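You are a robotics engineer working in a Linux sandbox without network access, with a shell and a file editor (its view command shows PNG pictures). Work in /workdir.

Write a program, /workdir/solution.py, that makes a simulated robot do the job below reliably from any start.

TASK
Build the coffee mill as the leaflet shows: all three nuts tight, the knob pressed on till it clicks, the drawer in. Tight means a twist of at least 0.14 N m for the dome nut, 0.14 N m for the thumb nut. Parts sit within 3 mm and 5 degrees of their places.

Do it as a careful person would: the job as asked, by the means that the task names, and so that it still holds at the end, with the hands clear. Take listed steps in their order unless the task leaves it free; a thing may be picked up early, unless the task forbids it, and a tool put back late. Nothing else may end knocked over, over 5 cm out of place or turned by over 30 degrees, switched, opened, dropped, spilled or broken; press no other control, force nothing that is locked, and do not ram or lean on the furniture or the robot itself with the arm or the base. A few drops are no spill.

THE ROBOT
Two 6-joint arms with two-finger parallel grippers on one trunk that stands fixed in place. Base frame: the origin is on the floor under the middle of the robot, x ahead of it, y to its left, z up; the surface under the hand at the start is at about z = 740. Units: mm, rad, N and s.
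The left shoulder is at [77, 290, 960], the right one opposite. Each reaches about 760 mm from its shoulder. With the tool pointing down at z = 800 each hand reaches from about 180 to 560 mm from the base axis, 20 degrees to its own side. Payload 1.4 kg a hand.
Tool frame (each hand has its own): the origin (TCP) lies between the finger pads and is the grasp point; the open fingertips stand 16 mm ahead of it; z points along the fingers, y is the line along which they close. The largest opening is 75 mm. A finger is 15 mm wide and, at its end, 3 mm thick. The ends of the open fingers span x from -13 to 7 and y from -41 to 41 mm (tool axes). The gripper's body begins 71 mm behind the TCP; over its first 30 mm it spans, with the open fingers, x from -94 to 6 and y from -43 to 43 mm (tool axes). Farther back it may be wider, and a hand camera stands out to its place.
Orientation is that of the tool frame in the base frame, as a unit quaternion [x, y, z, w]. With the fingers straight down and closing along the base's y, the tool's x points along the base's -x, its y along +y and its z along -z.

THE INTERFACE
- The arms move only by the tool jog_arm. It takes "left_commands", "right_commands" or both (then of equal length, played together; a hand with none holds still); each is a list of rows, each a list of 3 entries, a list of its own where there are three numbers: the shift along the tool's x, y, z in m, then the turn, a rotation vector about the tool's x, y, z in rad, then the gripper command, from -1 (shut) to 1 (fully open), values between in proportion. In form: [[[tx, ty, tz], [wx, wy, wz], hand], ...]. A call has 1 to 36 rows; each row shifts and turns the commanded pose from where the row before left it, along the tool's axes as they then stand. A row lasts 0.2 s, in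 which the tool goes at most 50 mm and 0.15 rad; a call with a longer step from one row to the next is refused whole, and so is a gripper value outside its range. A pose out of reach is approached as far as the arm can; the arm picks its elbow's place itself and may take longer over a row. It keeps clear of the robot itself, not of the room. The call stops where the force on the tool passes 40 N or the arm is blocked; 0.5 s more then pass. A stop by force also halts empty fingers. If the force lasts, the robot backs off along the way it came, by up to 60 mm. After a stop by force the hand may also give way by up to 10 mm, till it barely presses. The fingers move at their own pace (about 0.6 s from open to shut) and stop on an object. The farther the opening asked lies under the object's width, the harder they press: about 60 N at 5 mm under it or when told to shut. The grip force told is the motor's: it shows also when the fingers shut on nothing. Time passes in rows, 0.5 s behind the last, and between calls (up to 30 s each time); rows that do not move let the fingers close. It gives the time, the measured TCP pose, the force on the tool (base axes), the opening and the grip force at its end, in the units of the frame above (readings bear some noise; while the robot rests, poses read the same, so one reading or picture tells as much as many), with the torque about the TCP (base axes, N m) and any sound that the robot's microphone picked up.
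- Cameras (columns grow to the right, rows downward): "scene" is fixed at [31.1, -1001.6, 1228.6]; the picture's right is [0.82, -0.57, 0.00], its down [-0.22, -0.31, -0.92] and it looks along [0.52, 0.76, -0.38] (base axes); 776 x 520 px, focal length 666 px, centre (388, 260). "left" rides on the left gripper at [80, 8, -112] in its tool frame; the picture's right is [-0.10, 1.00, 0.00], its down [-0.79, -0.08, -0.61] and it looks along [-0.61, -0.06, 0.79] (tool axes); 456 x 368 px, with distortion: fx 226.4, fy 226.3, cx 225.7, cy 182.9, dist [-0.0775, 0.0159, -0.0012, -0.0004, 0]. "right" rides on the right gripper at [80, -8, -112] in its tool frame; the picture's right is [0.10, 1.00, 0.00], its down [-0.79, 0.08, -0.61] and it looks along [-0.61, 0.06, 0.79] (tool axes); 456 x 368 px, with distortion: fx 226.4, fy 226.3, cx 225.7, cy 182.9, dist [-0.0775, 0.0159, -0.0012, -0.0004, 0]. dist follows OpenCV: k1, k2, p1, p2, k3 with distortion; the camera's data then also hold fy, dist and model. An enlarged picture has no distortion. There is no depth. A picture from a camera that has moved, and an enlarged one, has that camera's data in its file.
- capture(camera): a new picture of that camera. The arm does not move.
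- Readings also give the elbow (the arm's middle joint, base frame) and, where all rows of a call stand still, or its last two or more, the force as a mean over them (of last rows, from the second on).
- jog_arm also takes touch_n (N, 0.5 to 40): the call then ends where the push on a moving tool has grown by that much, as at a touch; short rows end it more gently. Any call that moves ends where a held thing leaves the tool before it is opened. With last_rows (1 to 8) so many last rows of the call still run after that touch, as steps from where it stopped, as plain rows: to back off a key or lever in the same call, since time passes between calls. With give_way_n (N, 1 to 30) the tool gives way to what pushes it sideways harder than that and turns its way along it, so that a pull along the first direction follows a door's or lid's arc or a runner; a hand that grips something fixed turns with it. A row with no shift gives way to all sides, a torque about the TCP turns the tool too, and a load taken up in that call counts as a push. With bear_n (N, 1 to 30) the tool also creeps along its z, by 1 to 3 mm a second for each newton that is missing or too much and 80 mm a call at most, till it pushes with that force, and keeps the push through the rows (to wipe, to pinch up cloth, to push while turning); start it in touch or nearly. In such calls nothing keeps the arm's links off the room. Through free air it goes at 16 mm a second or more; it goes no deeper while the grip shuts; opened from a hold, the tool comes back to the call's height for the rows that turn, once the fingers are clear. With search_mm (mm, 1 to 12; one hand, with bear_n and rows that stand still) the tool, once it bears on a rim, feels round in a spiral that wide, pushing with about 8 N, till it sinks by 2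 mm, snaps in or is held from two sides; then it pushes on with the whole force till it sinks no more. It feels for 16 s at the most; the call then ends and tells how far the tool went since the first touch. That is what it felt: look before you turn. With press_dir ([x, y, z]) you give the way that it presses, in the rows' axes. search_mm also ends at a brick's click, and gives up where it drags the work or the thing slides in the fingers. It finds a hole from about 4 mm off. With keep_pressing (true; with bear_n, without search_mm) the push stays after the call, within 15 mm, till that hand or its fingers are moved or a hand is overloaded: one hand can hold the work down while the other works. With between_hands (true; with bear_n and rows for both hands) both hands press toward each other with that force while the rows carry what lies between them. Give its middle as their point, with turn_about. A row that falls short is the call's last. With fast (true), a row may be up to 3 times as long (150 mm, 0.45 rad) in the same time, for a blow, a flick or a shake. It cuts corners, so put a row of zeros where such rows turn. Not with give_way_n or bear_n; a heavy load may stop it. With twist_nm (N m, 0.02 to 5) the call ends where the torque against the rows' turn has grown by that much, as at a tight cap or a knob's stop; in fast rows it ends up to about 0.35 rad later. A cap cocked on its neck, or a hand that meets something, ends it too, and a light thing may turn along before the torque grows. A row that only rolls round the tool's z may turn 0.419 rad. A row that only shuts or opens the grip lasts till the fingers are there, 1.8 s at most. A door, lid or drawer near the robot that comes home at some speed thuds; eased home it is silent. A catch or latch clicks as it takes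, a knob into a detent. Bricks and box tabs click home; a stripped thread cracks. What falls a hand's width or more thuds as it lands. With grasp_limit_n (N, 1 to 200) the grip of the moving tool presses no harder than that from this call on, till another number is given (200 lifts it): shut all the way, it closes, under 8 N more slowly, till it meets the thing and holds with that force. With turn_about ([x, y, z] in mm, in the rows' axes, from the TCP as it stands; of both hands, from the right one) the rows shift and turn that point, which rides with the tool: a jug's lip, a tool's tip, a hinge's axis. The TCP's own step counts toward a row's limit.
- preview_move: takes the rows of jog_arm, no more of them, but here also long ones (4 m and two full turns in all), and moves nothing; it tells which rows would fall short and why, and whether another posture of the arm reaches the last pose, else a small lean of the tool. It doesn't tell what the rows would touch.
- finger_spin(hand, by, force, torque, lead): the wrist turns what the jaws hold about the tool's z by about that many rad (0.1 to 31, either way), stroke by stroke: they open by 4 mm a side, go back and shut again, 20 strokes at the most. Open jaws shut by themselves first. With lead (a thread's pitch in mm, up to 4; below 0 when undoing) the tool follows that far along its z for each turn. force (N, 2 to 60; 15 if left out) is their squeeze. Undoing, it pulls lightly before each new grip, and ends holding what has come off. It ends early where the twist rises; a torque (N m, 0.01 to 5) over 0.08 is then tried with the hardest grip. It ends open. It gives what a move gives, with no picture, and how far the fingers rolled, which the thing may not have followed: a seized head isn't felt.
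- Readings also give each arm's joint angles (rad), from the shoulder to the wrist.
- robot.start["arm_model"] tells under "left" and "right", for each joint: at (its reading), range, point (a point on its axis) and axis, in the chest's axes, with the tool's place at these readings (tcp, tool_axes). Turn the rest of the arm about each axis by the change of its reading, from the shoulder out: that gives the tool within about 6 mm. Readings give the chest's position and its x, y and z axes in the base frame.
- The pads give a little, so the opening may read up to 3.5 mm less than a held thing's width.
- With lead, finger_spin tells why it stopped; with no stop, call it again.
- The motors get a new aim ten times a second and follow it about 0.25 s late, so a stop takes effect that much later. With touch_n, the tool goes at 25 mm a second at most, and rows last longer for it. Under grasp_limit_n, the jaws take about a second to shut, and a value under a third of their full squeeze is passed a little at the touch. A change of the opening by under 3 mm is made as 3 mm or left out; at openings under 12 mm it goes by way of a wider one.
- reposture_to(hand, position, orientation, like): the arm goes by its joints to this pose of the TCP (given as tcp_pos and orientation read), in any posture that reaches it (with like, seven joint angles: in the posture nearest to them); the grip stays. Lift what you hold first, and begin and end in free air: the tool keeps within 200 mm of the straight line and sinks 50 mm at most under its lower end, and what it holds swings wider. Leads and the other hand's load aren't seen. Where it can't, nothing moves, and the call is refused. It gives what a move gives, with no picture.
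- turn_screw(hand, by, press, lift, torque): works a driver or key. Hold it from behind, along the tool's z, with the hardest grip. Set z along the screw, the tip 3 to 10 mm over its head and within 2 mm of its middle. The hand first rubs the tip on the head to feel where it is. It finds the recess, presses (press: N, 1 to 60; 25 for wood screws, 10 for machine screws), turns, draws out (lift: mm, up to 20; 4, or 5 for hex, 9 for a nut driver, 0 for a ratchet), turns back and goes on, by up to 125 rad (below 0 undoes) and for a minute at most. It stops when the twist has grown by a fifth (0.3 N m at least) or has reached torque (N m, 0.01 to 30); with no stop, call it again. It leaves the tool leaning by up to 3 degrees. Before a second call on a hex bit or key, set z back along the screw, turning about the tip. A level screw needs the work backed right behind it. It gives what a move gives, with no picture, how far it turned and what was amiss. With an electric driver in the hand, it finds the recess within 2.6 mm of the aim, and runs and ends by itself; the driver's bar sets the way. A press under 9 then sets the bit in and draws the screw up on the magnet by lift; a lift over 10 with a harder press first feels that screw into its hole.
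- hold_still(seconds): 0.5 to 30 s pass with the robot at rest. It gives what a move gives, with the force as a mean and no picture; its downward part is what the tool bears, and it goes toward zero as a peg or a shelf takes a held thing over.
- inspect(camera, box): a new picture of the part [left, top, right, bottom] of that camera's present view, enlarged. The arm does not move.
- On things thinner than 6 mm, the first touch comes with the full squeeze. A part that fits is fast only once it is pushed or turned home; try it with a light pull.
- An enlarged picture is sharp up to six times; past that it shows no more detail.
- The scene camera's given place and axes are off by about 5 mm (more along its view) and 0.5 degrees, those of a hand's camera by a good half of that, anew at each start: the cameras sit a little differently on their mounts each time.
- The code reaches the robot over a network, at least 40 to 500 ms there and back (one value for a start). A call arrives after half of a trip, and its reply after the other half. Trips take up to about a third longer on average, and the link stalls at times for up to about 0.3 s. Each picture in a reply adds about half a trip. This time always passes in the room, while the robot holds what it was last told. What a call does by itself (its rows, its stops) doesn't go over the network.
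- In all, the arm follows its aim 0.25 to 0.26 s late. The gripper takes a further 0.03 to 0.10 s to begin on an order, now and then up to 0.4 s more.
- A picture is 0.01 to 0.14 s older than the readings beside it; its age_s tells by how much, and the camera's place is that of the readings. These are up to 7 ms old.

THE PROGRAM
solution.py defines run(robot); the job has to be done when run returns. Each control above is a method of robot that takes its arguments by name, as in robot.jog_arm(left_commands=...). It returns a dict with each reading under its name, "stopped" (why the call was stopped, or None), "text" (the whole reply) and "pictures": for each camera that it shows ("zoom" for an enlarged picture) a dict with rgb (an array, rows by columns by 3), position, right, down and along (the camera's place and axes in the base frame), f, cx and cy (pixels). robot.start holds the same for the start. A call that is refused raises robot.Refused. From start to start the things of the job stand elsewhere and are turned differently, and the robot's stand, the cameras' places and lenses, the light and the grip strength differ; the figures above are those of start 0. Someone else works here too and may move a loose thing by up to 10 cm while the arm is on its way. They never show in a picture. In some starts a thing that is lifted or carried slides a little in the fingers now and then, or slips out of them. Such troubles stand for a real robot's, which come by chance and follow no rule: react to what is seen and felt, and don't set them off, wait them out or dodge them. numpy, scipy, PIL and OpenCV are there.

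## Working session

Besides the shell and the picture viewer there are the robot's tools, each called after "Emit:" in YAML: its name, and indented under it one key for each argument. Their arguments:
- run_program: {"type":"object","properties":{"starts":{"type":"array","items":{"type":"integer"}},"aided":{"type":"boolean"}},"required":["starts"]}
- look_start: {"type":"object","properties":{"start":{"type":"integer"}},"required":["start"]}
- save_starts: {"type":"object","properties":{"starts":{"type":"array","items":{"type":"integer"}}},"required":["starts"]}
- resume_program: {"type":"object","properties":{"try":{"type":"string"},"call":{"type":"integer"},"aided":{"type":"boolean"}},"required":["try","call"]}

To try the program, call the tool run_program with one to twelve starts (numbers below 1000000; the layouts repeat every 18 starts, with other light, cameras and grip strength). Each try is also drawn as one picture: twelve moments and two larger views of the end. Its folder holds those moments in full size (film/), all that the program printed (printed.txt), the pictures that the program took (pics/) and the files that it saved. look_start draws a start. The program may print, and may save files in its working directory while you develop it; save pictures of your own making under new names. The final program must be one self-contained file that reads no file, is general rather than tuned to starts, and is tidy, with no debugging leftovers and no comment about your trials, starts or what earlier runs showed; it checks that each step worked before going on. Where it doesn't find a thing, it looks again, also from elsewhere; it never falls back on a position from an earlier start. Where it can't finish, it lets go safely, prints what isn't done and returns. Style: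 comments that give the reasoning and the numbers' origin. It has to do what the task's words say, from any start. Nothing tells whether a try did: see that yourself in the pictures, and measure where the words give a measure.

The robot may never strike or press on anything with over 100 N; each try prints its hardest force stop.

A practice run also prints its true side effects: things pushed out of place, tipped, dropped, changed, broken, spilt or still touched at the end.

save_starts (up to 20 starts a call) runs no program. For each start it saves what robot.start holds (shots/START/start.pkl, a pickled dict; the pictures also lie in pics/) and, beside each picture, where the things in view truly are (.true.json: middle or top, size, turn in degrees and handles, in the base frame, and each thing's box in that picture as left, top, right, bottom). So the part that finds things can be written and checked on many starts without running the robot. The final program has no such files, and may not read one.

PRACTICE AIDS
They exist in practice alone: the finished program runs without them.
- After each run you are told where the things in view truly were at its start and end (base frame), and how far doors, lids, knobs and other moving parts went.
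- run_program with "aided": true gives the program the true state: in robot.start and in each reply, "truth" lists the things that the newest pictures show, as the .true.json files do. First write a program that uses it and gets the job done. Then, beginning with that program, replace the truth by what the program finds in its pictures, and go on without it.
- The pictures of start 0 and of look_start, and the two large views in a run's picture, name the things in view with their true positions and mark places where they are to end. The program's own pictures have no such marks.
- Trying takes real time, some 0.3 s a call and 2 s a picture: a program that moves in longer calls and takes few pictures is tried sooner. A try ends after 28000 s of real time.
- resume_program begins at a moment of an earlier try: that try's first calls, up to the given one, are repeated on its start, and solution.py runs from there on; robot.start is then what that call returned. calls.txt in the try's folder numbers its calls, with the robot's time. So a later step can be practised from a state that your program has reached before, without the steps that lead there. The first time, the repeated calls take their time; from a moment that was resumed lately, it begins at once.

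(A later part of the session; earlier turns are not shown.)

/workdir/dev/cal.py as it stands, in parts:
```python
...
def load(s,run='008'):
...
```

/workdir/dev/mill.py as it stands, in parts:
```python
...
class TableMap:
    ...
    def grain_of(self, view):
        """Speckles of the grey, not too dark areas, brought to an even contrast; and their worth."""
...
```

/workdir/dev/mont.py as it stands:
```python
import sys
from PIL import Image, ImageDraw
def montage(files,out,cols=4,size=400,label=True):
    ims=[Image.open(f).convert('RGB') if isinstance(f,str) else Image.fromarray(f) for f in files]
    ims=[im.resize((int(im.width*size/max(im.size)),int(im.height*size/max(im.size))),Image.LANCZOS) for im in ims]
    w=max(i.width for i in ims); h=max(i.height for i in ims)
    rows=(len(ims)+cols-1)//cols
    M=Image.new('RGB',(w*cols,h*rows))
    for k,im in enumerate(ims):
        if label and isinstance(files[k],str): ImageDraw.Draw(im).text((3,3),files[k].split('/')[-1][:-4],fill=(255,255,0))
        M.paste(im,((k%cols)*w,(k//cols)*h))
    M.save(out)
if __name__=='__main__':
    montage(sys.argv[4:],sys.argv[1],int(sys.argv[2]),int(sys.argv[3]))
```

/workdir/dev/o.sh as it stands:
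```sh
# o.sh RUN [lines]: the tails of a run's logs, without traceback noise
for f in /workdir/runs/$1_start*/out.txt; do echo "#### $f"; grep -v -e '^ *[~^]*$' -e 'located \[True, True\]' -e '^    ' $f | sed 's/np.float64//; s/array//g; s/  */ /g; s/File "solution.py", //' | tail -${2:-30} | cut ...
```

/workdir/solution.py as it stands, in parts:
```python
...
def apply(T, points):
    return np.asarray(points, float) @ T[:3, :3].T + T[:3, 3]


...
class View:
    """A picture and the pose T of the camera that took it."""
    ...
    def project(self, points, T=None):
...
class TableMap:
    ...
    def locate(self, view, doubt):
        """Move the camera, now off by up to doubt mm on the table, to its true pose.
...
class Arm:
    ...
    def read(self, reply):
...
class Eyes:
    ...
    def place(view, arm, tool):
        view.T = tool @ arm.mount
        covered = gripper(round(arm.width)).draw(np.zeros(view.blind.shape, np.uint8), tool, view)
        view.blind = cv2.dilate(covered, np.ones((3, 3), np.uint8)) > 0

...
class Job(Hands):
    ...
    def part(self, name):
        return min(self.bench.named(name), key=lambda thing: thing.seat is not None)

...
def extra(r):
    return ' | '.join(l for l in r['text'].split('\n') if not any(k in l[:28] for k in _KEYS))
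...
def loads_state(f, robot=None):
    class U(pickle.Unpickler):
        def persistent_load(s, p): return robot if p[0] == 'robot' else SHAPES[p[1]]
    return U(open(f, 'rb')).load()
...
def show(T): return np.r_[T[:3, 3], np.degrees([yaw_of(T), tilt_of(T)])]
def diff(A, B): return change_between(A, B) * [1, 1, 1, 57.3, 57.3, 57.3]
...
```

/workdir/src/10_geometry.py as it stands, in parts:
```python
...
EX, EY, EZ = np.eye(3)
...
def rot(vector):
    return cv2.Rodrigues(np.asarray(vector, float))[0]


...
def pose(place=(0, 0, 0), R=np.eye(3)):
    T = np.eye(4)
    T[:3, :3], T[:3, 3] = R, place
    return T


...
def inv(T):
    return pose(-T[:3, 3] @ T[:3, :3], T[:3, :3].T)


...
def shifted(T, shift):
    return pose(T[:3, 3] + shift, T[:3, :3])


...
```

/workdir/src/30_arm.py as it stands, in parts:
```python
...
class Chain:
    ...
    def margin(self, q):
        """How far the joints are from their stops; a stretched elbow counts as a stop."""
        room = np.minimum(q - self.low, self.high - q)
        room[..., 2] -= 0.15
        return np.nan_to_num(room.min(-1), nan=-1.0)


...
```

```bash
cd /workdir; cat dev/e7.py; cat dev/t1.py; sh dev/o.sh 022 45 190
```

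```text
def status(job, arm, label):
    job.carry(arm); B = job.part('box').T
    dbg(f'[{job.robot.n} {job.robot.t:.0f}s]', label, 'held', arm.held and show(inv(B) @ arm.held.T), 'F', arm.force, 'M', np.array(arm.reply[arm.side + '_wrist_torque']), 'w', arm.width, extra(arm.reply)[:300])
_nudge = Arm.nudge
def nudge(self, steps):
    _nudge(self, steps)
    if self.held and VERB: dbg('     nudge', steps * 1000, show(inv(VERB[0]) @ self.T @ self.hold), self.force)
Arm.nudge = nudge
VERB = []
def onto_spindle(name, height, mouth=0, engage=9):
    def step(job):
        th, arm, box, sp = job.part(name), job.left, job.part('box'), job.part('spindle')
        entry = 185 - height - mouth
        if name == 'hopper': job.slide(arm, shifted(arm.T, 70 * EZ))
        box.T = upright(*box.T[:2, 3], TABLE, yaw_of(box.T)); sp.seat[2, 3] = 50.5
        if name != 'knob': th.T = upright(*th.T[:2, 3], TABLE, yaw_of(th.T))
        seats = pose((0, 0, height), rot(EZ * np.pi / 4)) @ turns(ALIKE.get(name, 24))
        seat, watcher = job.bring(th, seats, entry + mouth)
        status(job, arm, 'hover')
        tip = lambda: apply(sp.T, (0, 0, 134.5))
        def measure():
            views = job.two_views(arm, watcher, np.vstack([apply(th.T, th.shape.knots), tip() - 25 * EZ]))
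            job.check_hold(arm, views); job.find_spindle(views); status(job, arm, 'checked'); dbg('  tip', apply(inv(box.T), tip()))
        measure()
        goal = box.T @ seat
        at = lambda rise: shifted(goal, rise * EZ + (tip() - goal[:3, 3]) * [1, 1, 0] * min(rise / entry, 1)) @ inv(arm.hold)
        point = lambda: apply(arm.hold, (0, 0, mouth))
        job.slide(arm, at(entry + 5), 30, free=False)
        arm.settle(at(entry + 4), 1.0, point()); status(job, arm, 'settled')
        measure()
        VERB[:] = [box.T]
        arm.settle(at(entry + 2), 0.8, point()); status(job, arm, 'settled')
        ok = arm.creep(at(entry - engage), point()); status(job, arm, f'crept {ok}')
        VERB[:] = []
        if name == 'hopper':
            job.slide(arm, at(22), 30, free=False); status(job, arm, 'down')
            views = job.two_views(arm, watcher, apply(th.T, th.shape.knots)); job.check_hold(arm, views); job.find_mill(views); status(job, arm, 'checked')
            goal = box.T @ seat
            VERB[:] = [box.T]
            arm.settle(at(19), 1.0, arm.hold[:3, 3], 0.006); status(job, arm, 'settled')
            ok = arm.creep(at(12), arm.hold[:3, 3], 0.012); status(job, arm, f'crept {ok}')
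            VERB[:] = []
        job.slide(arm, at(4), 30, free=False); status(job, arm, 'down')
        job.slide(arm, at(-7), 20, free=False); status(job, arm, 'pressed')
        views = job.two_views(arm, watcher, apply(th.T, th.shape.knots)); job.check_hold(arm, views); status(job, arm, 'checked')
        arm.command = arm.q.copy() if False else arm.command
        arm.play([arm.q] * 2, False); status(job, arm, 'eased')
        job.release(arm); status(job, arm, 'released')
        th.seat = inv(box.T) @ th.T
        job.slide(arm, at(entry + mouth + 5))
        views = job.two_views(arm, watcher, apply(th.T, th.shape.knots))
        job.refit(th, views, np.diag([1, 1, 2, .02, .02, .02]), 4); th.seat = inv(box.T) @ th.T; dbg(name, show(th.seat))
    return name, step
def sweep_range(job, arm, axis, but, heights):
    grasp = GRASPS['thumb nut'][0]
    out = np.arctan2(*(axis[:3, 3] - arm.chain.base)[1::-1])
    yaws = out + np.radians(np.arange(-150, 151, 5))
    def free(yaw):
        tools = [upright(*axis[:2, 3], z, yaw) @ grasp.T for z in heights]
        return all(arm.reaches(T) and job.bench.room(gripper(36, True), T, but) > 2 for T in tools)
    runs = [list(run) for ok, run in groupby(yaws, free) if ok]
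    run = max(runs, key=len)
    return run[-1], run[0]
def thumb_nut(k):
    def step(job):
        th, arm, box = [t for t in job.bench.named('thumb nut') if t.seat is None][0], job.left, job.part('box')
        job.slide(arm, shifted(arm.T, 5 * EZ))
        job.span = sweep_range(job, arm, box.T @ pose((*STUDS[k], 0)), [th], (TABLE + 96.5, TABLE + 104)); dbg('span', np.degrees(job.span))
        seats = pose((*STUDS[k], 104), rot(EZ * (job.span[0] - yaw_of(box.T))))[None]
        seat, watcher = job.bring(th, seats, 15, GRASPS['thumb nut'][:1])
        status(job, arm, 'hover'); dbg('q', arm.q)
        goal = box.T @ seat
        at = lambda rise: shifted(goal, rise * EZ) @ inv(arm.hold)
        job.slide(arm, at(8), 30, free=False); arm.settle(at(7), 1.0, arm.hold[:3, 3])
        SHAPES['stud'] = Shape(('steel', rod(3, 95.5, 104)), lines=[])
        stud = Thing('stud', box.T @ pose((*STUDS[k], 0)))
        views = job.two_views(arm, watcher, np.vstack([apply(th.T, th.shape.knots), apply(stud.T, stud.shape.knots)]))
        job.check_hold(arm, views); status(job, arm, 'checked')
        job.bench.things.remove(box); job.refit(stud, views, np.eye(6)[:, :3] * [1.5, 1.5, 0.5], 3); job.bench.things.append(box)
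        dbg('stud', show(inv(box.T) @ stud.T))
        goal = shifted(goal, (stud.T - goal)[:3, 3] * [1, 1, 0])
        arm.settle(at(2), 0.6, arm.hold[:3, 3]); status(job, arm, 'settled')
        ok = arm.creep(at(-1), arm.hold[:3, 3]); status(job, arm, f'crept {ok}')
        job.watcher = watcher; job.k = k
    return 'offer nut %d' % k, step
def arc(arm, start, centre, angle, drop=0.0, step=0.12):
    n = int(abs(angle) / step) + 3
    speeds = np.minimum(np.minimum(np.arange(n), np.arange(n)[::-1]) * 0.4 + 0.3, 1); parts = np.cumsum(speeds) / speeds.sum()
    return [arm.angles(shifted(pose(centre, rot(EZ * angle * p)) @ pose(-centre) @ start, -EZ * drop * p), 0.0) for p in parts]
def spin(job):
    arm, watcher = job.left, job.watcher; th = arm.held; first, last = job.span
    grasp = GRASPS['thumb nut'][0]
    for k in range(30):
        job.carry(arm); centre = th.T[:3, 3].copy() if k == 0 else centre
        arm.load = -3.0 if k < 3 else -1.0
        arm.play([arm.command] * 2, False)
        path = arc(arm, arm.T, centre, last - first, (first - last) / 6.28)
        cmds = arm.led(path)
        stopped = arm.play([*cmds, cmds[-1], cmds[-1]], False, twist_nm=0.12)
        status(job, arm, f'stroke {k} lag {(path[-1] - arm.q) * 1000}')
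        arm.load = 0.0
        if stopped: break
        arm.play([arm.q] * 2, False); job.carry(arm)
        job.grip(arm, 36); arm.held = None
        th.T = upright(*centre[:2], th.T[2, 3], first)
        tool = shifted(th.T @ grasp.T, 1.5 * EZ)
        arm.follow(arc(arm, shifted(upright(*centre[:2], th.T[2, 3], last) @ grasp.T, 1.5 * EZ), centre, first - last))
        dbg('   back', diff(tool, arm.T))
        if k % 3 == 0:
            views = job.two_views(arm, watcher, apply(th.T, th.shape.knots))
            job.refit(th, views, np.eye(6)[:, :3] * 2, 3); centre = th.T[:3, 3].copy(); dbg('   nut', show(inv(job.part('box').T) @ th.T))
            tool = shifted(th.T @ grasp.T, 1.5 * EZ)
        arm.settle(tool, 2.0, (0, 0, TIP), 0.03)
        job.grip(arm, 0, grasp_limit_n=12); arm.held, arm.hold = th, inv(arm.T) @ th.T
    job.centre = centre
def tighten(job):
    arm = job.left
    job.grip(arm, 0, grasp_limit_n=200); status(job, arm, 'gripped'); y0 = yaw_of(arm.T)
    for k in range(14):
        arm.play([arm.command + np.eye(6)[5] * 0.012 * arm.chain.sense] * 3, False); status(job, arm, f'twist {1000 * wrap(yaw_of(arm.T) - y0):.0f}')
def tighten2(job):
    arm = job.left; y0 = yaw_of(arm.T); start = arm.T; q0 = arm.q.copy()
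    for k in range(1, 26):
        q = arc(arm, start, job.centre, -0.05 * k)[-1]
        c = q + arm.band * np.sign(q - q0); q0 = q
        arm.play([c] * 3, False); dbg(k, f'{np.degrees(wrap(yaw_of(arm.T) - y0)):.1f}', (arm.command - arm.q) * 1000, arm.force, arm.torque, show(arm.T @ arm.hold)[:3], arm.width, extra(arm.reply))
STEPS = [('box', Job.set_box), ('spindle', None), onto_spindle('ring burr', 67.2, 10, 5), onto_spindle('hopper', 88, 32.5), thumb_nut(0), ('spin', spin), ('tighten', tighten), ('t2', tighten2)]
import sys; sys.path.insert(0,'/workdir')
from solution import *
job,n,t=loads_state(sys.argv[1], None)
box=job.part('box'); other=job.right
point=apply(box.T,(54.5,54.5,119)); home=np.arctan2(*(other.chain.base - point)[1::-1])
for distance in (260,320):
    for slope in (20,30,40):
      row=[]
      for swing in (-40,-20,0,20,40):
        way=heading(home+np.radians(swing)); s=np.radians(slope)
        eye=point+distance*(way*np.cos(s)+EZ*np.sin(s)); R_=hand_axes(home+np.radians(swing)+np.pi,np.radians(53)-s)
        tool=pose(eye-R_@other.mount[:3,3],R_)
        row.append((other.chain.margin(other.chain.solve(tool)),min(job.bench.headroom(other,[tool]))))
      print(distance,slope,np.array(row).T.ravel())
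#### /workdir/runs/022_start0/out.txt
[103 181s] shut left [ 0.92 0.51 -0.62 0.13 -0.24 -0.02] F [0.7 0.2 0.7] w 8.8 
[104 182s] borne left [ 0.05 0.15 -39.92 0.04 -0.01 0.02] F [-0.6 -0.2 0.6] w 8.8 
[105 184s] lifted left [-3.17 -1.12 -4.95 -0.3 0.54 0.05] F [ 1. 0. -1.2] w 8.8 
[109 193s] down left [-0.48 -0.56 0. 0.02 -0.08 0.34] F [-0.2 0.3 1.2] w 8.8 
[113 198s] refit spindle 0.46 [-0.47 0.32 0. -0. -0. 0.71] at [ 452.89 421.78 755.48 -149.29 95. ] snap 6
[113 198s] plan spindle 8 2 direct ((1.2), 'left', 2, ([ 452.89, 421.78, 755.48, -149.29, 95. ]), '->', ([415. , 233.04, 790.5 , 18.62, 0. ])) cpu 22
[116 206s] refit spindle 0.48 [-0.61 0.44 0. 0. 0. -0.27] at [ 452.28 422.22 755.48 -149.56 95. ] snap 7
[121 214s] shut left [ 0.52 0.54 0.48 0.08 -0.22 -0.33] F [-0.8 0.4 0.3] w 8.8 
[122 215s] borne left [ -0.24 -0.26 -40. -0.06 0.06 0. ] F [-0.4 -1.6 0. ] w 8.8 
[123 217s] lifted left [-0.5 0.14 -2.88 -0.21 0.24 0.07] F [ 1.5 1.7 -1.2] w 8.8 
[129 231s] refit box 0.55 [-0.86 0.67 0. 0. 0. 0.1 ] at [ 414.15 233.71 740. -146.28 0. ] snap 8
[133 231s] refit spindle 0.62 [ 0.82 -0.19 -0.42 -0.3 -0.48 -0.02] at [417.37 239.53 841.96 18.99 1.01] snap 10
[143 245s] before left [ 0.32 -0.76 4.17 -0. -0.39 -0.09] F [-0.2 0. -1.2] w 8.8 
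[146 249s] stuck left [-0.31 -0.89 10.82 0.13 -0.32 -0.08] F [-0.3 1.2 -1.4] w 8.8 
[155 261s] inside left [ 0.44 -0.66 -0.57 0.18 0.17 -0.31] F [-0.2 -0.3 -1.5] w 8.8 
[158 264s] pressed left [ 0.26 -1.1 0.49 -0.29 0.1 0.09] F [ 0.5 -0.2 2. ] w 8.8 
[162 264s] refit spindle 0.56 [ 0.49 0.38 -0.51 0.38 -0.2 -0.01] at [414.83 231.44 791.12 18.65 0.24] snap 12
[162 264s] seat [-0.09 -2.37 0.62 -0.07 0.24]
[170 271s] refit spindle 0.7 [-0.83 -0.15 -0.41 0.06 0.15 0.34] at [414.38 231.05 791.19 18.97 0.18] snap 14
[170 271s] left [-0.64 -2.59 0.69 0.25 0.18] [ 1.29 2.34 51.19 165.25 0.18]
== checkpoint spindle: call 171 t=274.2 cpu=25
[171 274s] plan ring burr 8 3 direct ((2.45), 'left', 4, ([ 373.5 , -175.4 , 740. , -54.91, 0. ]), '->', ([414.15, 233.71, 807.2 , -11.28, 0. ])) cpu 26
[175 288s] refit ring burr 0.63 [ 0.3 -0.12 0. 0. 0. -0.39] at [ 373.79 -175.53 740. -55.3 0. ] snap 16
[180 297s] shut left [-0.29 0.28 0.71 0.17 0.09 0.02] F [-0.8 1.7 0.2] w 37.0 
[181 298s] borne left [ -0.01 -0.16 -39.57 -0.09 -0.02 -0.03] F [-1.2 0.6 -1.5] w 37.0 
[182 300s] lifted left [-1.37 1.83 -8.41 0.66 0.4 -0.01] F [ 0. 0.4 -2.4] w 37.0 
[191 316s] refit box 0.47 [ 0.54 -0.22 0. 0. 0. 0.11] at [ 414.69 233.49 740. -146.17 0. ] snap 17
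[195 316s] refit ring burr 0.62 [-0.34 0.04 0.75 -0.16 -0.05 0.02] at [415.77 236.3 934.37 -10.94 0.21] snap 19
[195 316s] refit spindle 0.68 [ 0. 0. 0. -0.18 -0.22 -0. ] at [414.92 230.83 791.19 19.08 0.47] snap 21
[207 334s] before left [-0.24 -0.18 0.37 0.4 0.56 0.23] F [ 0. -0.1 -2.5] w 37.0 
[210 338s] inside left [ 0.6 -0.49 -0.75 0.5 1.03 0.2 ] F [ 0.6 0. -2.3] w 37.0 
[213 341s] pressed left [-0.3 -1.53 0.02 0.04 0.22 -0.08] F [-1.4 1.1 6. ] w 37.0 
[217 341s] refit ring burr 0.71 [-0.19 0.05 -0.15 0.4 0.12 -0.04] at [414.95 231.85 808.21 -11.34 0.35] snap 23
[217 341s] seat [ 0.58 -1.56 1.01 -0.17 0.35]
[225 349s] refit ring burr 0.63 [-0.28 0.07 -0.92 -0.52 0.04 0.17] at [415.1 231.5 807.76 -11.26 0.25] snap 25
[225 349s] left [ 0.79 -1.87 0.56 -0.09 0.25] [ 0.77 1.88 67.76 134.91 0.25]
== checkpoint burr: call 226 t=351.9 cpu=29
[226 352s] plan hopper 0 17 relay None cpu 29
Traceback (most recent call last):
millmod.Trouble: no grasp was found for the hopper
#### /workdir/runs/022_start15/out.txt
stand [612.96 165.04 740. -0.04 0. ] 0.86842264831542
== checkpoint surveyed: call 46 t=100.7 cpu=18
[46 101s] site [ 416.88 169.93 740. -155. 0. ] ['spindle', 'sleeve', 'thumb nut']
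[46 101s] plan spindle 8 0 relay ((1.28), 'left', 7, ([405.79, 299.3 , 755.48, -5.85, 95. ]), '->', ([331.98, 446.5 , 755.48, 120. , 95. ])) cpu 18
[49 108s] refit spindle 0.59 [ 0.25 -0.43 0. -0. 0. 0.11] at [406.04 298.88 755.48 -5.74 95. ] snap 1
[57 122s] shut left [ 0.08 -0.36 0.45 0.12 0.22 -0.11] F [-1.2 -0.5 0.4] w 8.9 
[58 124s] borne left [ 0.17 0.03 -39.97 -0.03 -0.06 0.02] F [-0.3 -0.7 -0.1] w 8.9 
[59 126s] lifted left [ 1.33 -0.21 -1.48 -0.06 -0.3 -0.01] F [ 1.6 0.3 -2.1] w 8.9 
[64 138s] down left [-0.56 -0.74 -0.2 -0.33 -0.03 0.23] F [-1.6 -0.5 1.4] w 8.9 
[68 144s] refit spindle 0.56 [-0.07 0.01 0. -0. 0. -0.06] at [331.52 445.34 755.48 119.94 95. ] snap 2
[68 144s] plan sleeve 8 0 relay ((0.87), 'left', 0, ([363.05, 140.22, 740. , -21.01, 0. ]), '->', ([420., 390., 740., 15., 0.])) cpu 20
[71 148s] refit sleeve 0.92 [-0.36 0.17 0. 0. 0. -0.12] at [362.69 140.39 740. -21.13 0. ] snap 3
[75 157s] shut left [ 0.28 0.49 0.45 -0.07 0.11 0. ] F [-0.4 0.8 1.2] w 16.1 
[76 158s] borne left [ -0. -0.09 -40. -0. -0. -0.01] F [0.3 1.3 0.5] w 16.1 
[77 160s] lifted left [-1.06 -0.48 -2.12 0.14 0.23 -0.09] F [ 0.4 0.8 -1.2] w 16.1 
[81 168s] down left [-0.91 -0.04 -0.31 -0.08 0.23 0.05] F [-0.6 0.1 0.6] w 16.1 
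[85 174s] refit sleeve 0.72 [-0.06 -0.44 0. 0. 0. 0.38] at [419.03 389.43 740. 15.38 0. ] snap 4
[85 174s] plan thumb nut 7 0 relay ((0.87), 'left', 0, ([419.5 , 111.45, 740. , -29.53, 0. ]), '->', ([420., 330., 740., 0., 0.])) cpu 21
[88 178s] refit thumb nut 0.85 [0.18 0.4 0. 0. 0. 1.48] at [419.68 111.85 740. -28.05 0. ] snap 5
[93 188s] shut left [-0.42 0.08 0.72 0.21 -0.01 -0.07] F [-0.3 0.7 -0.5] w 18.5 
[94 189s] borne left [ 0.06 0.17 -39.92 0.02 0.01 0.03] F [-1.5 0.1 0.2] w 18.5 
[95 191s] lifted left [-1.13 0.24 -3.88 0.27 0.45 -0.02] F [ 0.3 0.1 -0.7] w 18.5 
[99 199s] down left [ 0.62 -0.15 0.38 0.02 -0.28 0.08] F [-1.2 0.1 0.4] w 18.5 
[103 204s] refit thumb nut 0.76 [-0.49 -0.24 0. 0. 0. 0.92] at [420.53 329.73 740. 0.92 0. ] snap 6
[103 204s] plan box 1 27 relay ((2.43), 'left', 9, ([685.8 , 55.95, 740. , 84.25, 0. ]), '->', ([416.88, 169.93, 740. , 90. , 0. ])) cpu 22
[106 210s] refit box 0.63 [ 0.62 -1.81 0. 0. 0. 0.06] at [686.42 54.15 740. 84.31 0. ] snap 7
[111 220s] shut left [ 0.33 0.7 0.77 0.12 -0.05 0.04] F [ 1.5 -1.3 0.9] w 52.1 
[114 224s] borne left [ 0.17 -0.26 -39.65 -0.02 -0.07 0.02] F [ 2. -1.2 -2.2] w 52.1 stops so far: 1 | stopped in row 1 (left hand): the arm was blocked; the commanded pose is now the measur
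[115 227s] lifted left [ -8.76 2.84 -21. 1.3 2.71 -0.27] F [-1.1 0.8 -5.7] w 52.1 stops so far: 2 | stopped in row 9 (left hand): the arm was blocked; the commanded pose is now the measured 
Traceback (most recent call last):
millmod.Trouble: the left arm was stopped on its way (stopped in row 10 (left hand): the held thing left the tool; the commanded pose is now the measured one)
#### /workdir/runs/022_start7/out.txt
[120 193s] lifted left [ 2.2 1.51 2.9 0.34 -0.86 0.04] F [-0.4 -0.7 -1.8] w 8.9 
[124 203s] down left [-0.19 -0.16 0.99 -0.04 -0.19 0.21] F [-0.9 -0.7 -0.7] w 8.9 
[128 207s] refit spindle 0.49 [ 0.44 -0.61 0. 0. -0. 0.39] at [ 388.45 626.21 755.48 -119.61 95. ] snap 8
[128 207s] plan spindle 8 2 direct ((1.05), 'left', 3, ([ 388.45, 626.21, 755.48, -119.61, 95. ]), '->', ([351.7 , 92.77, 790.5 , 129.98, 0. ])) cpu 24
[131 215s] refit spindle 0.57 [-0.47 1.05 0. -0. -0. 0.01] at [ 387.98 627.26 755.48 -119.61 95. ] snap 9
[134 221s] shut left [ 0.4 -0.44 -0.07 0.1 -0.03 -0.1 ] F [-0.5 -0.7 0.7] w 8.9 
[135 222s] borne left [ 0.03 0.03 -40. 0. -0.01 0. ] F [ 0. -0.5 -0.7] w 8.9 
[136 224s] lifted left [-0.45 -0.19 -5.97 -0.33 0.1 0.08] F [-0.2 2.2 -1.7] w 8.9 
[142 236s] refit box 0.43 [-1.41 0.15 0. 0. 0. 0.18] at [ 350.29 92.92 740. -169.84 0. ] snap 10
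[146 236s] refit spindle 0.73 [ 0.03 0.36 -0.04 0.37 0.03 -0.05] at [347.68 92.13 841.78 130.17 0.32] snap 12
[156 249s] before left [ 1.95 1.1 2.77 -0.73 0.49 0.1 ] F [-0.5 0.6 -1.6] w 8.9 
[164 257s] inside left [ 2.1 0.81 0.64 -0.51 0.83 0.18] F [ 0.3 -0.4 -1.3] w 8.9 
[167 260s] pressed left [ 1.09 1.83 0.47 -0.37 0.03 0.35] F [-0.8 -1.8 4.3] w 8.9 
[171 260s] refit spindle 0.67 [-0.02 0.33 0.03 0.2 0.06 -0.01] at [351.76 93.82 791.85 130.2 0.1 ] snap 14
[171 260s] seat [-0.26 -1.71 1.35 0.04 0.1 ]
[179 267s] refit spindle 0.72 [-0.51 -0.77 -1.02 0.05 0.17 -0.09] at [351.57 93.72 791.62 130.01 0.11] snap 16
[179 267s] left [-0.21 -1.5 1.12 -0.15 0.11] [ -1.4 -0.57 51.62 -60.15 0.11]
== checkpoint spindle: call 180 t=268.9 cpu=27
[180 269s] plan ring burr 6 3 direct ((1.71), 'left', 0, ([315.57, 273.41, 740. , -3.77, 0. ]), '->', ([ 350.29, 92.92, 807.2 , -139.84, 0. ])) cpu 28
[184 282s] refit ring burr 0.82 [ 1.99 -1.14 0. 0. 0. 0.97] at [317.56 272.27 740. -2.8 0. ] snap 18
[188 289s] shut left [-0.38 -0.32 -0.79 -0.01 -0.11 0.04] F [0.5 0.9 0. ] w 37.3 
[189 290s] borne left [ -0. 0.05 -39.91 0.04 -0. 0.04] F [ 0.7 -1. 0.7] w 37.3 
[190 292s] lifted left [ 2.13 -0.06 1.04 -0.02 -0.3 0.04] F [ 0.4 0.7 -1.4] w 37.3 
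[196 304s] refit box 0.41 [-0.6 -0.03 0. 0. 0. -0.24] at [ 349.69 92.88 740. -170.08 0. ] snap 19
[200 304s] refit ring burr 0.73 [-0.24 -0.18 0.15 0.08 0.3 0.04] at [ 349.4 93.46 937.23 -138.73 0.46] snap 21
[200 304s] refit spindle 0.69 [ 0. 0. 0. 0.17 0.38 -0. ] at [350.97 93.69 791.62 129.77 0.45] snap 23
[208 317s] before left [-0.25 0.13 2.24 -0.18 0.21 -0.19] F [-0.8 -0.1 -2.6] w 37.3 
[211 320s] inside left [ 0.08 -0.02 0.03 0.38 0.6 -0.2 ] F [-0.3 0. -1.2] w 37.3 
[214 323s] pressed left [ 0.1 0.32 0.39 0.29 0.3 -0.04] F [ 1.7 -1. 4.8] w 37.3 
[218 323s] refit ring burr 0.75 [-0.12 -0.35 0.09 -0.47 0.06 0.11] at [ 350.55 93.94 808.24 -139.9 0.35] snap 25
[218 323s] seat [-1.34 -0.26 1.04 0.17 0.35]
[226 331s] refit ring burr 0.84 [-0.04 0.13 -0.78 -0.1 -0.18 -0.04] at [ 350.58 94.13 807.77 -140.02 0.25] snap 27
[226 331s] left [-1.48 -0.39 0.57 0.06 0.25] [-1.09 -1.07 67.77 30.06 0.25]
== checkpoint burr: call 227 t=332.8 cpu=31
[227 333s] plan hopper 11 15 direct ((0.99), 'left', 17, ([567.14, 452.99, 740. , -99.09, 0. ]), '->', ([ 349.69, 92.88, 828. , -125.08, 0. ])) cpu 31
[231 346s] refit hopper 0.09 [-0.71 -1.24 0. 0. 0. -0.9 ] at [566.43 451.75 740. -99.99 0. ] snap 29
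Traceback (most recent call last):
millmod.Trouble: the hopper is not where it was
```

View /workdir/start0/pics/000_scene.png

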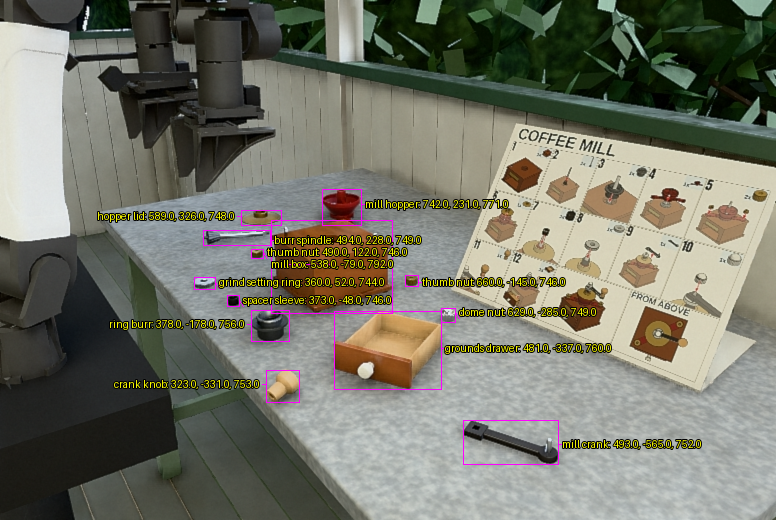

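```bash
cd /workdir; ls runs/022_start7/snaps | tail -3; ls runs/022_start7/pics | tail -6; python dev/mont.py v/a.png 2 700 runs/022_start7/snaps/029* $(ls runs/022_start7/pics/*.png | tail -2)
```

```text
027_ring_burr.jpg
028_ring_burr.jpg
029_hopper.jpg
258_zoom.json
258_zoom.png
263_left.json
263_left.png
264_zoom.json
264_zoom.png
```

View /workdir/v/a.png

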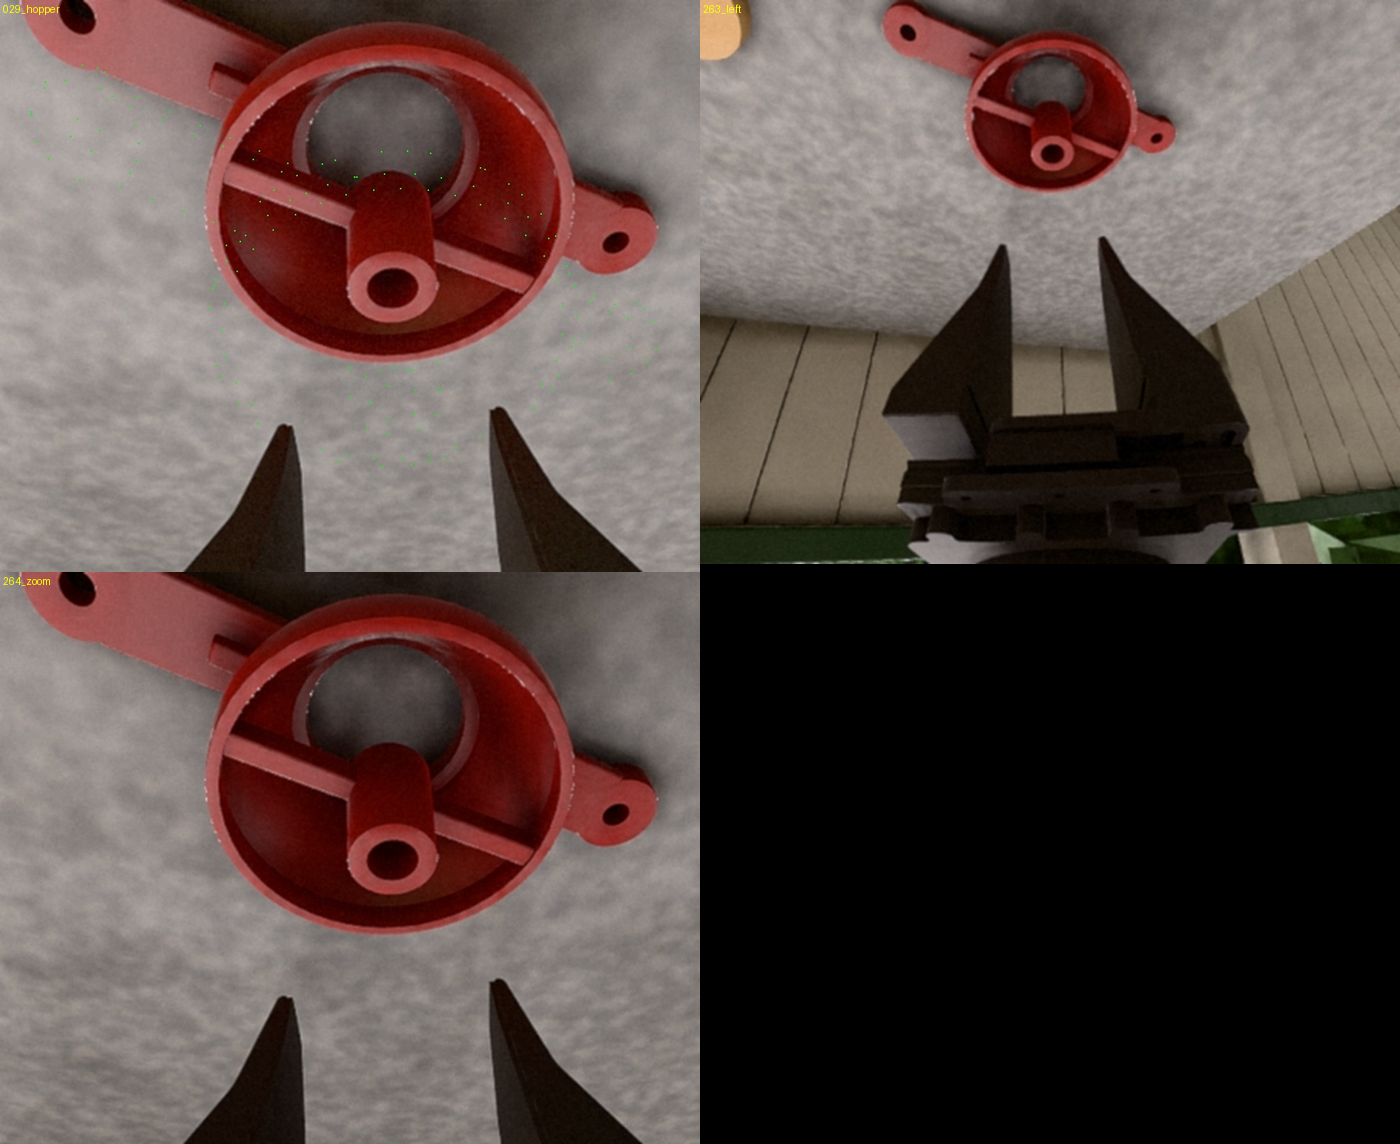

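```bash
cd /workdir; ls runs/022_start7; cat runs/022_start7/printed.txt | head; python - <<'E'
import json,glob
for f in glob.glob('shots/7/pics/*scene.true.json'):
    for t in json.load(open(f)):
        print(t)
E
ls runs/022_start7/pics | head -20; cat runs/022_start7/pics/263_left.json | head -50; head -12 runs/022_start7/out.txt
```

```text
calls.txt
ck_0046_surveyed.pkl
ck_0110_box.pkl
ck_0180_spindle.pkl
ck_0227_burr.pkl
film
film.png
log.pkl
out.txt
pics
printed.txt
snaps
solution.py
time_s
things
000_left.json
000_left.png
000_right.json
000_right.png
000_scene.json
000_scene.png
004_scene.json
004_scene.png
005_zoom.json
005_zoom.png
006_zoom.json
006_zoom.png
007_zoom.json
007_zoom.png
008_zoom.json
008_zoom.png
009_zoom.json
009_zoom.png
010_zoom.json
010_zoom.png
{"position": [462.8, 418.0, 927.5], "right": [-0.29, 0.9562, -0.0378], "down": [0.6477, 0.2253, 0.7278], "along": [0.7045, 0.1866, -0.6847], "f": 226.4, "cx": 225.7, "cy": 182.9, "fy": 226.3, "dist": [-0.0775, 0.0159, -0.0012, -0.0004, 0], "model": "radial", "age_s": 0.083}stand [561.43 272.75 740.     0.41   0.  ] 0.7937546031076009
== checkpoint surveyed: call 46 t=85.9 cpu=18
[46 86s] site [ 354.99   93.31  740.   -170.      0.  ] ['thumb nut', 'thumb nut']
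[46 86s] plan thumb nut 8 0 relay (np.float64(0.91), 'left', 0, array([382.28, 120.9 , 740.  , -60.9 ,   0.  ]), '->', array([420., 300., 740.,   0.,   0.])) cpu 19
[49 92s] refit thumb nut 0.88 [ 0.12  0.5   0.    0.    0.   -0.56] at [382.4  121.4  740.   -61.45   0.  ] snap 1
[55 101s] shut left [ 0.25 -0.15  0.68 -0.01  0.13  0.  ] F [-0.5 -0.7  0.3] w 18.9 
[56 102s] borne left [ -0.03   0.2  -39.93   0.05  -0.01   0.01] F [-0.2  0.1  0.1] w 18.6 
[57 104s] lifted left [-0.07 -0.24 -4.01  0.11  0.25 -0.02] F [ 1.1 -0.8  0.1] w 18.6 
[61 112s] down left [-0.15  0.53  0.07 -0.22 -0.08  0.25] F [-1.7 -0.6  1.5] w 18.6 
[65 116s] refit thumb nut 0.66 [ 0.38 -0.16  0.    0.    0.   -0.18] at [420.26 300.29 740.    -0.18   0.  ] snap 2
[65 116s] plan thumb nut 8 0 relay (np.float64(0.88), 'left', 0, array([337.81, 134.4 , 740.  , -36.19,   0.  ]), '->', array([420., 390., 740.,  15.,   0.])) cpu 20
[68 120s] refit thumb nut 0.87 [-0.24  0.01  0.    0.    0.   -0.19] at [337.57 134.41 740.   -36.38   0.  ] snap 3
```

```bash
cd /workdir; ls shots/7 shots/7/pics; ls runs/022_start7/things; cat runs/022_start7/things/* | head -c 3000; echo; cat $(ls shots/7/pics/*true.json | head -3) | head -c 3000
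```

```text
shots/7:
pics
start.pkl

shots/7/pics:
000_left.json
000_left.png
000_left.true.json
000_right.json
000_right.png
000_right.true.json
000_scene.json
000_scene.png
000_scene.true.json

{"time_s": 0.0, "things": [{"name": "mill box", "centre": [542.0, 114.0, 792.0], "size": [150.0, 150.0, 104.0], "yaw": -156.0, "tilt": 0, "foot_top_z": [740.0, 844.0], "box": [112, 147, 225, 246]}, {"name": "burr spindle", "centre": [321.0, 416.0, 749.0], "size": [30.0, 30.0, 135.0], "yaw": 124.0, "tilt": 95, "foot_top_z": [726.0, 773.0], "box": [311, 3, 356, 87]}, {"name": "ring burr", "centre": [317.0, 269.0, 756.0], "size": [54.0, 54.0, 33.0], "yaw": 11.0, "tilt": 0, "foot_top_z": [740.0, 773.0], "box": [219, 43, 260, 85]}, {"name": "mill hopper", "centre": [566.0, 450.0, 771.0], "size": [177.0, 85.0, 63.0], "yaw": 81.0, "tilt": 0, "foot_top_z": [740.0, 803.0], "box": [309, 164, 370, 199]}, {"name": "hopper lid", "centre": [363.0, 526.0, 748.0], "size": [88.0, 88.0, 16.0], "yaw": 166.0, "tilt": 0, "foot_top_z": [740.0, 756.0], "box": [369, 37, 429, 99]}, {"name": "spacer sleeve", "centre": [488.0, 302.0, 746.0], "size": [18.0, 18.0, 12.0], "yaw": 36.0, "tilt": 0, "foot_top_z": [740.0, 752.0], "box": [258, 149, 269, 160]}, {"name": "grind setting ring", "centre": [374.0, -39.0, 744.0], "size": [33.0, 32.0, 8.0], "yaw": 65.0, "tilt": 0, "foot_top_z": [740.0, 748.0], "box": [48, 119, 72, 140]}, {"name": "mill crank", "centre": [412.0, -155.0, 752.0], "size": [107.0, 22.0, 24.0], "yaw": 141.0, "tilt": 0, "foot_top_z": [740.0, 764.0], "box": [8, 134, 25, 180]}, {"name": "grounds drawer", "centre": [569.0, -87.0, 760.0], "size": [112.0, 144.0, 41.0], "yaw": -93.0, "tilt": 0, "foot_top_z": [740.0, 781.0], "box": [49, 189, 119, 240]}, {"name": "thumb nut", "centre": [382.0, 119.0, 746.0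], "size": [21.0, 21.0, 12.0], "yaw": 59.0, "tilt": 0, "foot_top_z": [740.0, 752.0], "box": [143, 111, 158, 127]}, {"name": "thumb nut", "centre": [337.0, 132.0, 746.0], "size": [21.0, 21.0, 12.0], "yaw": 69.0, "tilt": 0, "foot_top_z": [740.0, 752.0], "box": [141, 83, 157, 99]}, {"name": "dome nut", "centre": [302.0, -209.0, 749.0], "size": [21.0, 21.0, 18.0], "yaw": 65.0, "tilt": 0, "foot_top_z": [740.0, 758.0]}, {"name": "crank knob", "centre": [389.0, -268.0, 753.0], "size": [30.0, 30.0, 39.0], "yaw": 171.0, "tilt": 76, "foot_top_z": [734.0, 773.0]}]}{"time_s": 0.0, "things": [{"name": "mill box", "centre": [542.0, 114.0, 792.0], "size": [150.0, 150.0, 104.0], "yaw": -156.0, "tilt": 0, "foot_top_z": [740.0, 844.0], "box": [271, 195, 363, 266]}, {"name": "burr spindle", "centre": [321.0, 416.0, 749.0], "size": [30.0, 30.0, 135.0], "yaw": 124.0, "tilt": 95, "foot_top_z": [726.0, 773.0]}, {"name": "ring burr", "centre": [317.0, 269.0, 756.0], "size": [54.0, 54.0, 33.0], "yaw": 11.0, "tilt": 0, "foot_top_z": [740.0, 773.0], "box": [427, 135, 464, 166]}, {"name": "mill hopper", "centre": [566.0, 450.0, 771.0], "size": [177.0, 85.0, 63.0], "yaw": 81.0, "tilt": 0, "foot_top_z": [740.0, 803.0], "box": [409, 238, 463, 278]}, {"name": "hopper lid", "centre": [363.0, 526.0, 748.0], "size": [88.0, 88.0, 16.0], "yaw": 166.0, "tilt": 0, "foot_top_z": [740.0, 756.0]}, {"name": "spals: cannot access 'runs/022_start7/things': No such file or directory
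cat: 'runs/022_start7/things/*': No such file or directory
```

```bash
cd /workdir; export OMP_NUM_THREADS=1 OPENBLAS_NUM_THREADS=1; cat runs/022_start7/calls.txt | tail -8 | cut -c1-200; cat > dev/off.py <<'E'
import sys; sys.path.insert(0,'/workdir')
from solution import *
import json
def pic(f):
    d=json.load(open(f[:-4]+'.json')); d['rgb']=cv2.imread(f)[...,::-1]; return d
E
cat > dev/t2.py <<'E'
from off import *
job,n,t=loads_state('runs/022_start7/ck_0227_burr.pkl', None)
log=pickle.load(open('runs/022_start7/log.pkl','rb'))
arm=job.left
for e in log[226:]:
    print(e[0],e[1],[k for k in e[2]], e[3].get('time'), e[3].get('left_tcp_pos'), extra(e[3])[:200])
arm.read(log[228][3]); arm.bias=np.zeros(6)
print(show(arm.T), diff(arm.told, arm.T))
v=View(pic('runs/022_start7/pics/263_left.png')); job.eyes.place(v,arm,arm.T); T0=v.T
for d in (6,20,50):
    v.T=T0
    c=job.eyes.map.locate(v,d); print(d, c is not None, diff(T0,v.T))
    h=job.part('hopper'); print(show(h.T), v.project(apply(h.T,(0,0,63))))
E
python dev/t2.py
```

```text
224 331.2 s capture
225 331.4 s inspect
226 331.6 s inspect
227 332.8 s hold_still
228 339.4 s jog_arm
229 345.8 s jog_arm
230 345.9 s capture
231 346.2 s inspect
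227 hold_still ['seconds'] 332.8 [350.9, 106.5, 967.1] 
228 jog_arm ['right_commands'] 339.4 [351.2, 106.3, 967.4] 
229 jog_arm ['left_commands'] 345.8 [557.4, 443.5, 831.9] 
230 capture ['camera'] None None taken
231 inspect ['camera', 'box'] None None 
[ 554.92  446.63  832.53 -159.13  166.67] [-2.49  3.14  0.63  4.45 -2.91 -1.34]
6 False [0. 0. 0. 0. 0. 0.]
[567.14 452.99 740.    80.91   0.  ] [232.07 159.41]
20 False [0. 0. 0. 0. 0. 0.]
[567.14 452.99 740.    80.91   0.  ] [232.07 159.41]
50 False [0. 0. 0. 0. 0. 0.]
[567.14 452.99 740.    80.91   0.  ] [232.07 159.41]
```

```bash
cd /workdir; ls runs/022_start7/film; python dev/mont.py v/a.png 2 776 runs/022_start7/pics/004_scene.png $(ls runs/022_start7/film/* | tail -3)
```

```text
00_0s.png
01_15s.png
02_35s.png
03_64s.png
04_98s.png
05_117s.png
06_140s.png
07_166s.png
08_199s.png
09_255s.png
10_304s.png
11_346s.png
```

View /workdir/v/a.png

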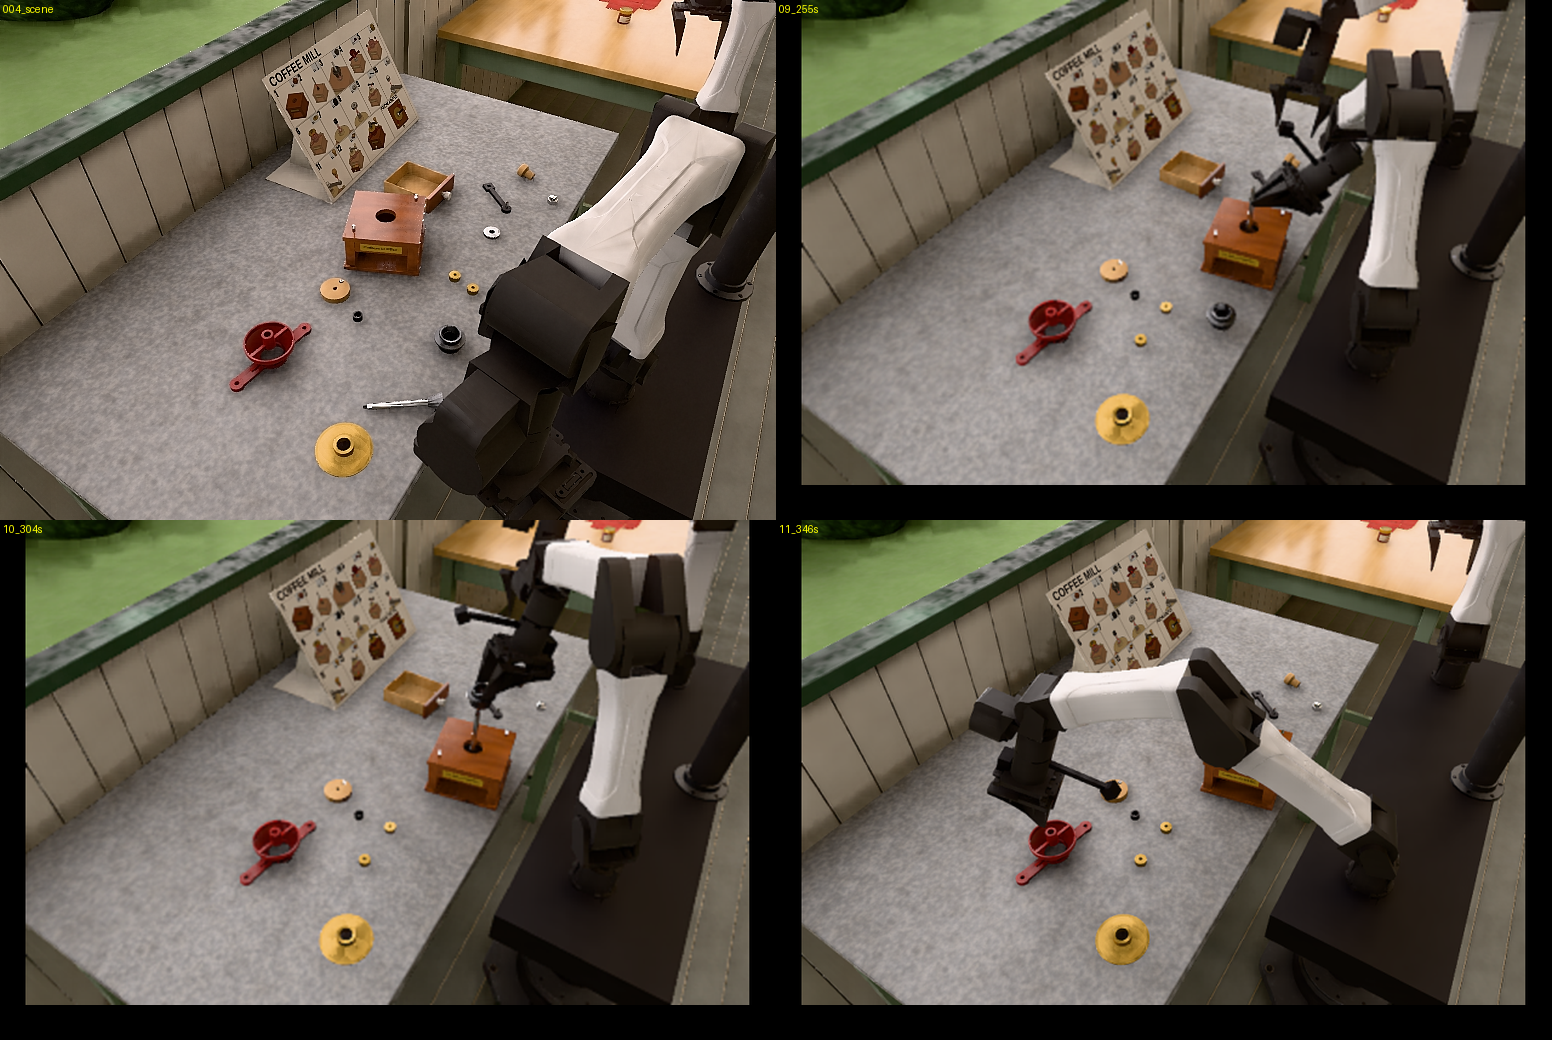

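```bash
cd /workdir; export OMP_NUM_THREADS=1 OPENBLAS_NUM_THREADS=1; cat >> dev/t2.py <<'E'
print('q', arm.q, 'margin', arm.chain.margin(arm.q), log[228][3]['text'])
print(arm.chain.low, arm.chain.high)
print('mount', show(arm.mount), diff(inv(arm.told)@v.given, arm.mount))
for dx in (0,20,40):
  for a in (0,5,10,15):
    v.T=shifted(T0@pose(R=rot(EX*np.radians(-a))), (dx,0,0)); G=v.T
    c=job.eyes.map.locate(v,25); print(dx,a, c is not None, diff(T0,v.T), v.project(apply(h.T,(0,0,63)),G))
v.T=T0
g,w=job.eyes.map.grain_of(v)
im=np.dstack([job.eyes.map.grain,g,0*g])*50+128
cv2.imwrite('v/a.png', np.clip(im,0,255).astype(np.uint8)[::-1,::-1])
E
python dev/t2.py | tail -45
```

```text
228 jog_arm ['right_commands'] 339.4 [351.2, 106.3, 967.4] 
229 jog_arm ['left_commands'] 345.8 [557.4, 443.5, 831.9] 
230 capture ['camera'] None None taken
231 inspect ['camera', 'box'] None None 
[ 554.92  446.63  832.53 -159.13  166.67] [-2.49  3.14  0.63  4.45 -2.91 -1.34]
6 False [0. 0. 0. 0. 0. 0.]
[567.14 452.99 740.    80.91   0.  ] [232.07 159.41]
20 False [0. 0. 0. 0. 0. 0.]
[567.14 452.99 740.    80.91   0.  ] [232.07 159.41]
50 False [0. 0. 0. 0. 0. 0.]
[567.14 452.99 740.    80.91   0.  ] [232.07 159.41]
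q [-0.3   1.29  0.35  1.34  1.53  0.1 ] margin 0.16202396519554738 time: 345.8
left_tcp_pos: [557.4, 443.5, 831.9]
left_orientation: [-0.195, 0.977, -0.01, 0.082]
left_wrist_force: [2.1, 0.8, -1.1]
left_wrist_torque: [-0.01, 0.04, 0.01]
left_grip_width: 38.1
left_grasp_force: 0.1
left_joint angles: [-0.3, 1.292, 0.0, 0.347, 1.342, 1.532, 0.096]
left_elbow: [322.0, 381.2, 1033.0]
right_tcp_pos: [131.9, -556.5, 1006.6]
right_orientation: [0.604, 0.797, -0.009, 0.015]
right_wrist_force: [0.1, -2.8, 1.5]
right_wrist_torque: [0.01, 0.01, 0.0]
right_grip_width: 75.1
right_grasp_force: 0.0
right_joint angles: [-1.299, 0.119, 0.0, 1.588, 1.4, 1.567, 0.0]
right_elbow: [73.9, -349.0, 1221.9]
left joints allow a turn about the tool's z of: [0.0, -1.92]
chest position: [0.1, -0.2, 959.9]
chest axes: [[1.0, 0.0, 0.0], [0.0, 1.0, 0.0], [0.0, 0.0, 1.0]]
[-2.58 -1.54  0.03 -1.54  0.03 -2.06] [3.02 2.06 3.05 1.54 3.11 2.06]
mount [  80.85    5.21 -108.04   95.52   37.77] [-0.14 -2.19  2.08  0.06 -0.24 -0.01]
0 0 False [0. 0. 0. 0. 0. 0.] [232.07 159.41]
0 5 False [ 0.    0.    0.    1.34 -4.82 -0.11] [232.14 139.31]
0 10 True [ 9.07  3.28 19.78  2.24 -7.18 -0.03] [232.26 118.68]
0 15 True [ 9.06  3.28 19.77  2.24 -7.19 -0.03] [232.43  97.24]
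20 0 False [20.  0.  0.  0.  0.  0.] [240.82 138.68]
20 5 True [ 9.07  3.36 19.8   2.23 -7.18 -0.03] [241.1  118.04]
20 10 True [ 9.07  3.28 19.78  2.24 -7.18 -0.03] [241.49  96.58]
20 15 False [ 20.     0.     0.     4.01 -14.45  -0.33] [242.    73.99]
40 0 False [40.  0.  0.  0.  0.  0.] [251.41 113.6 ]
40 5 True [ 9.1   3.31 19.77  2.24 -7.18 -0.03] [252.1   91.95]
40 10 False [40.    0.    0.    2.67 -9.63 -0.22] [252.99  69.1 ]
40 15 False [ 40.     0.     0.     4.01 -14.45  -0.33] [254.14  44.66]
```

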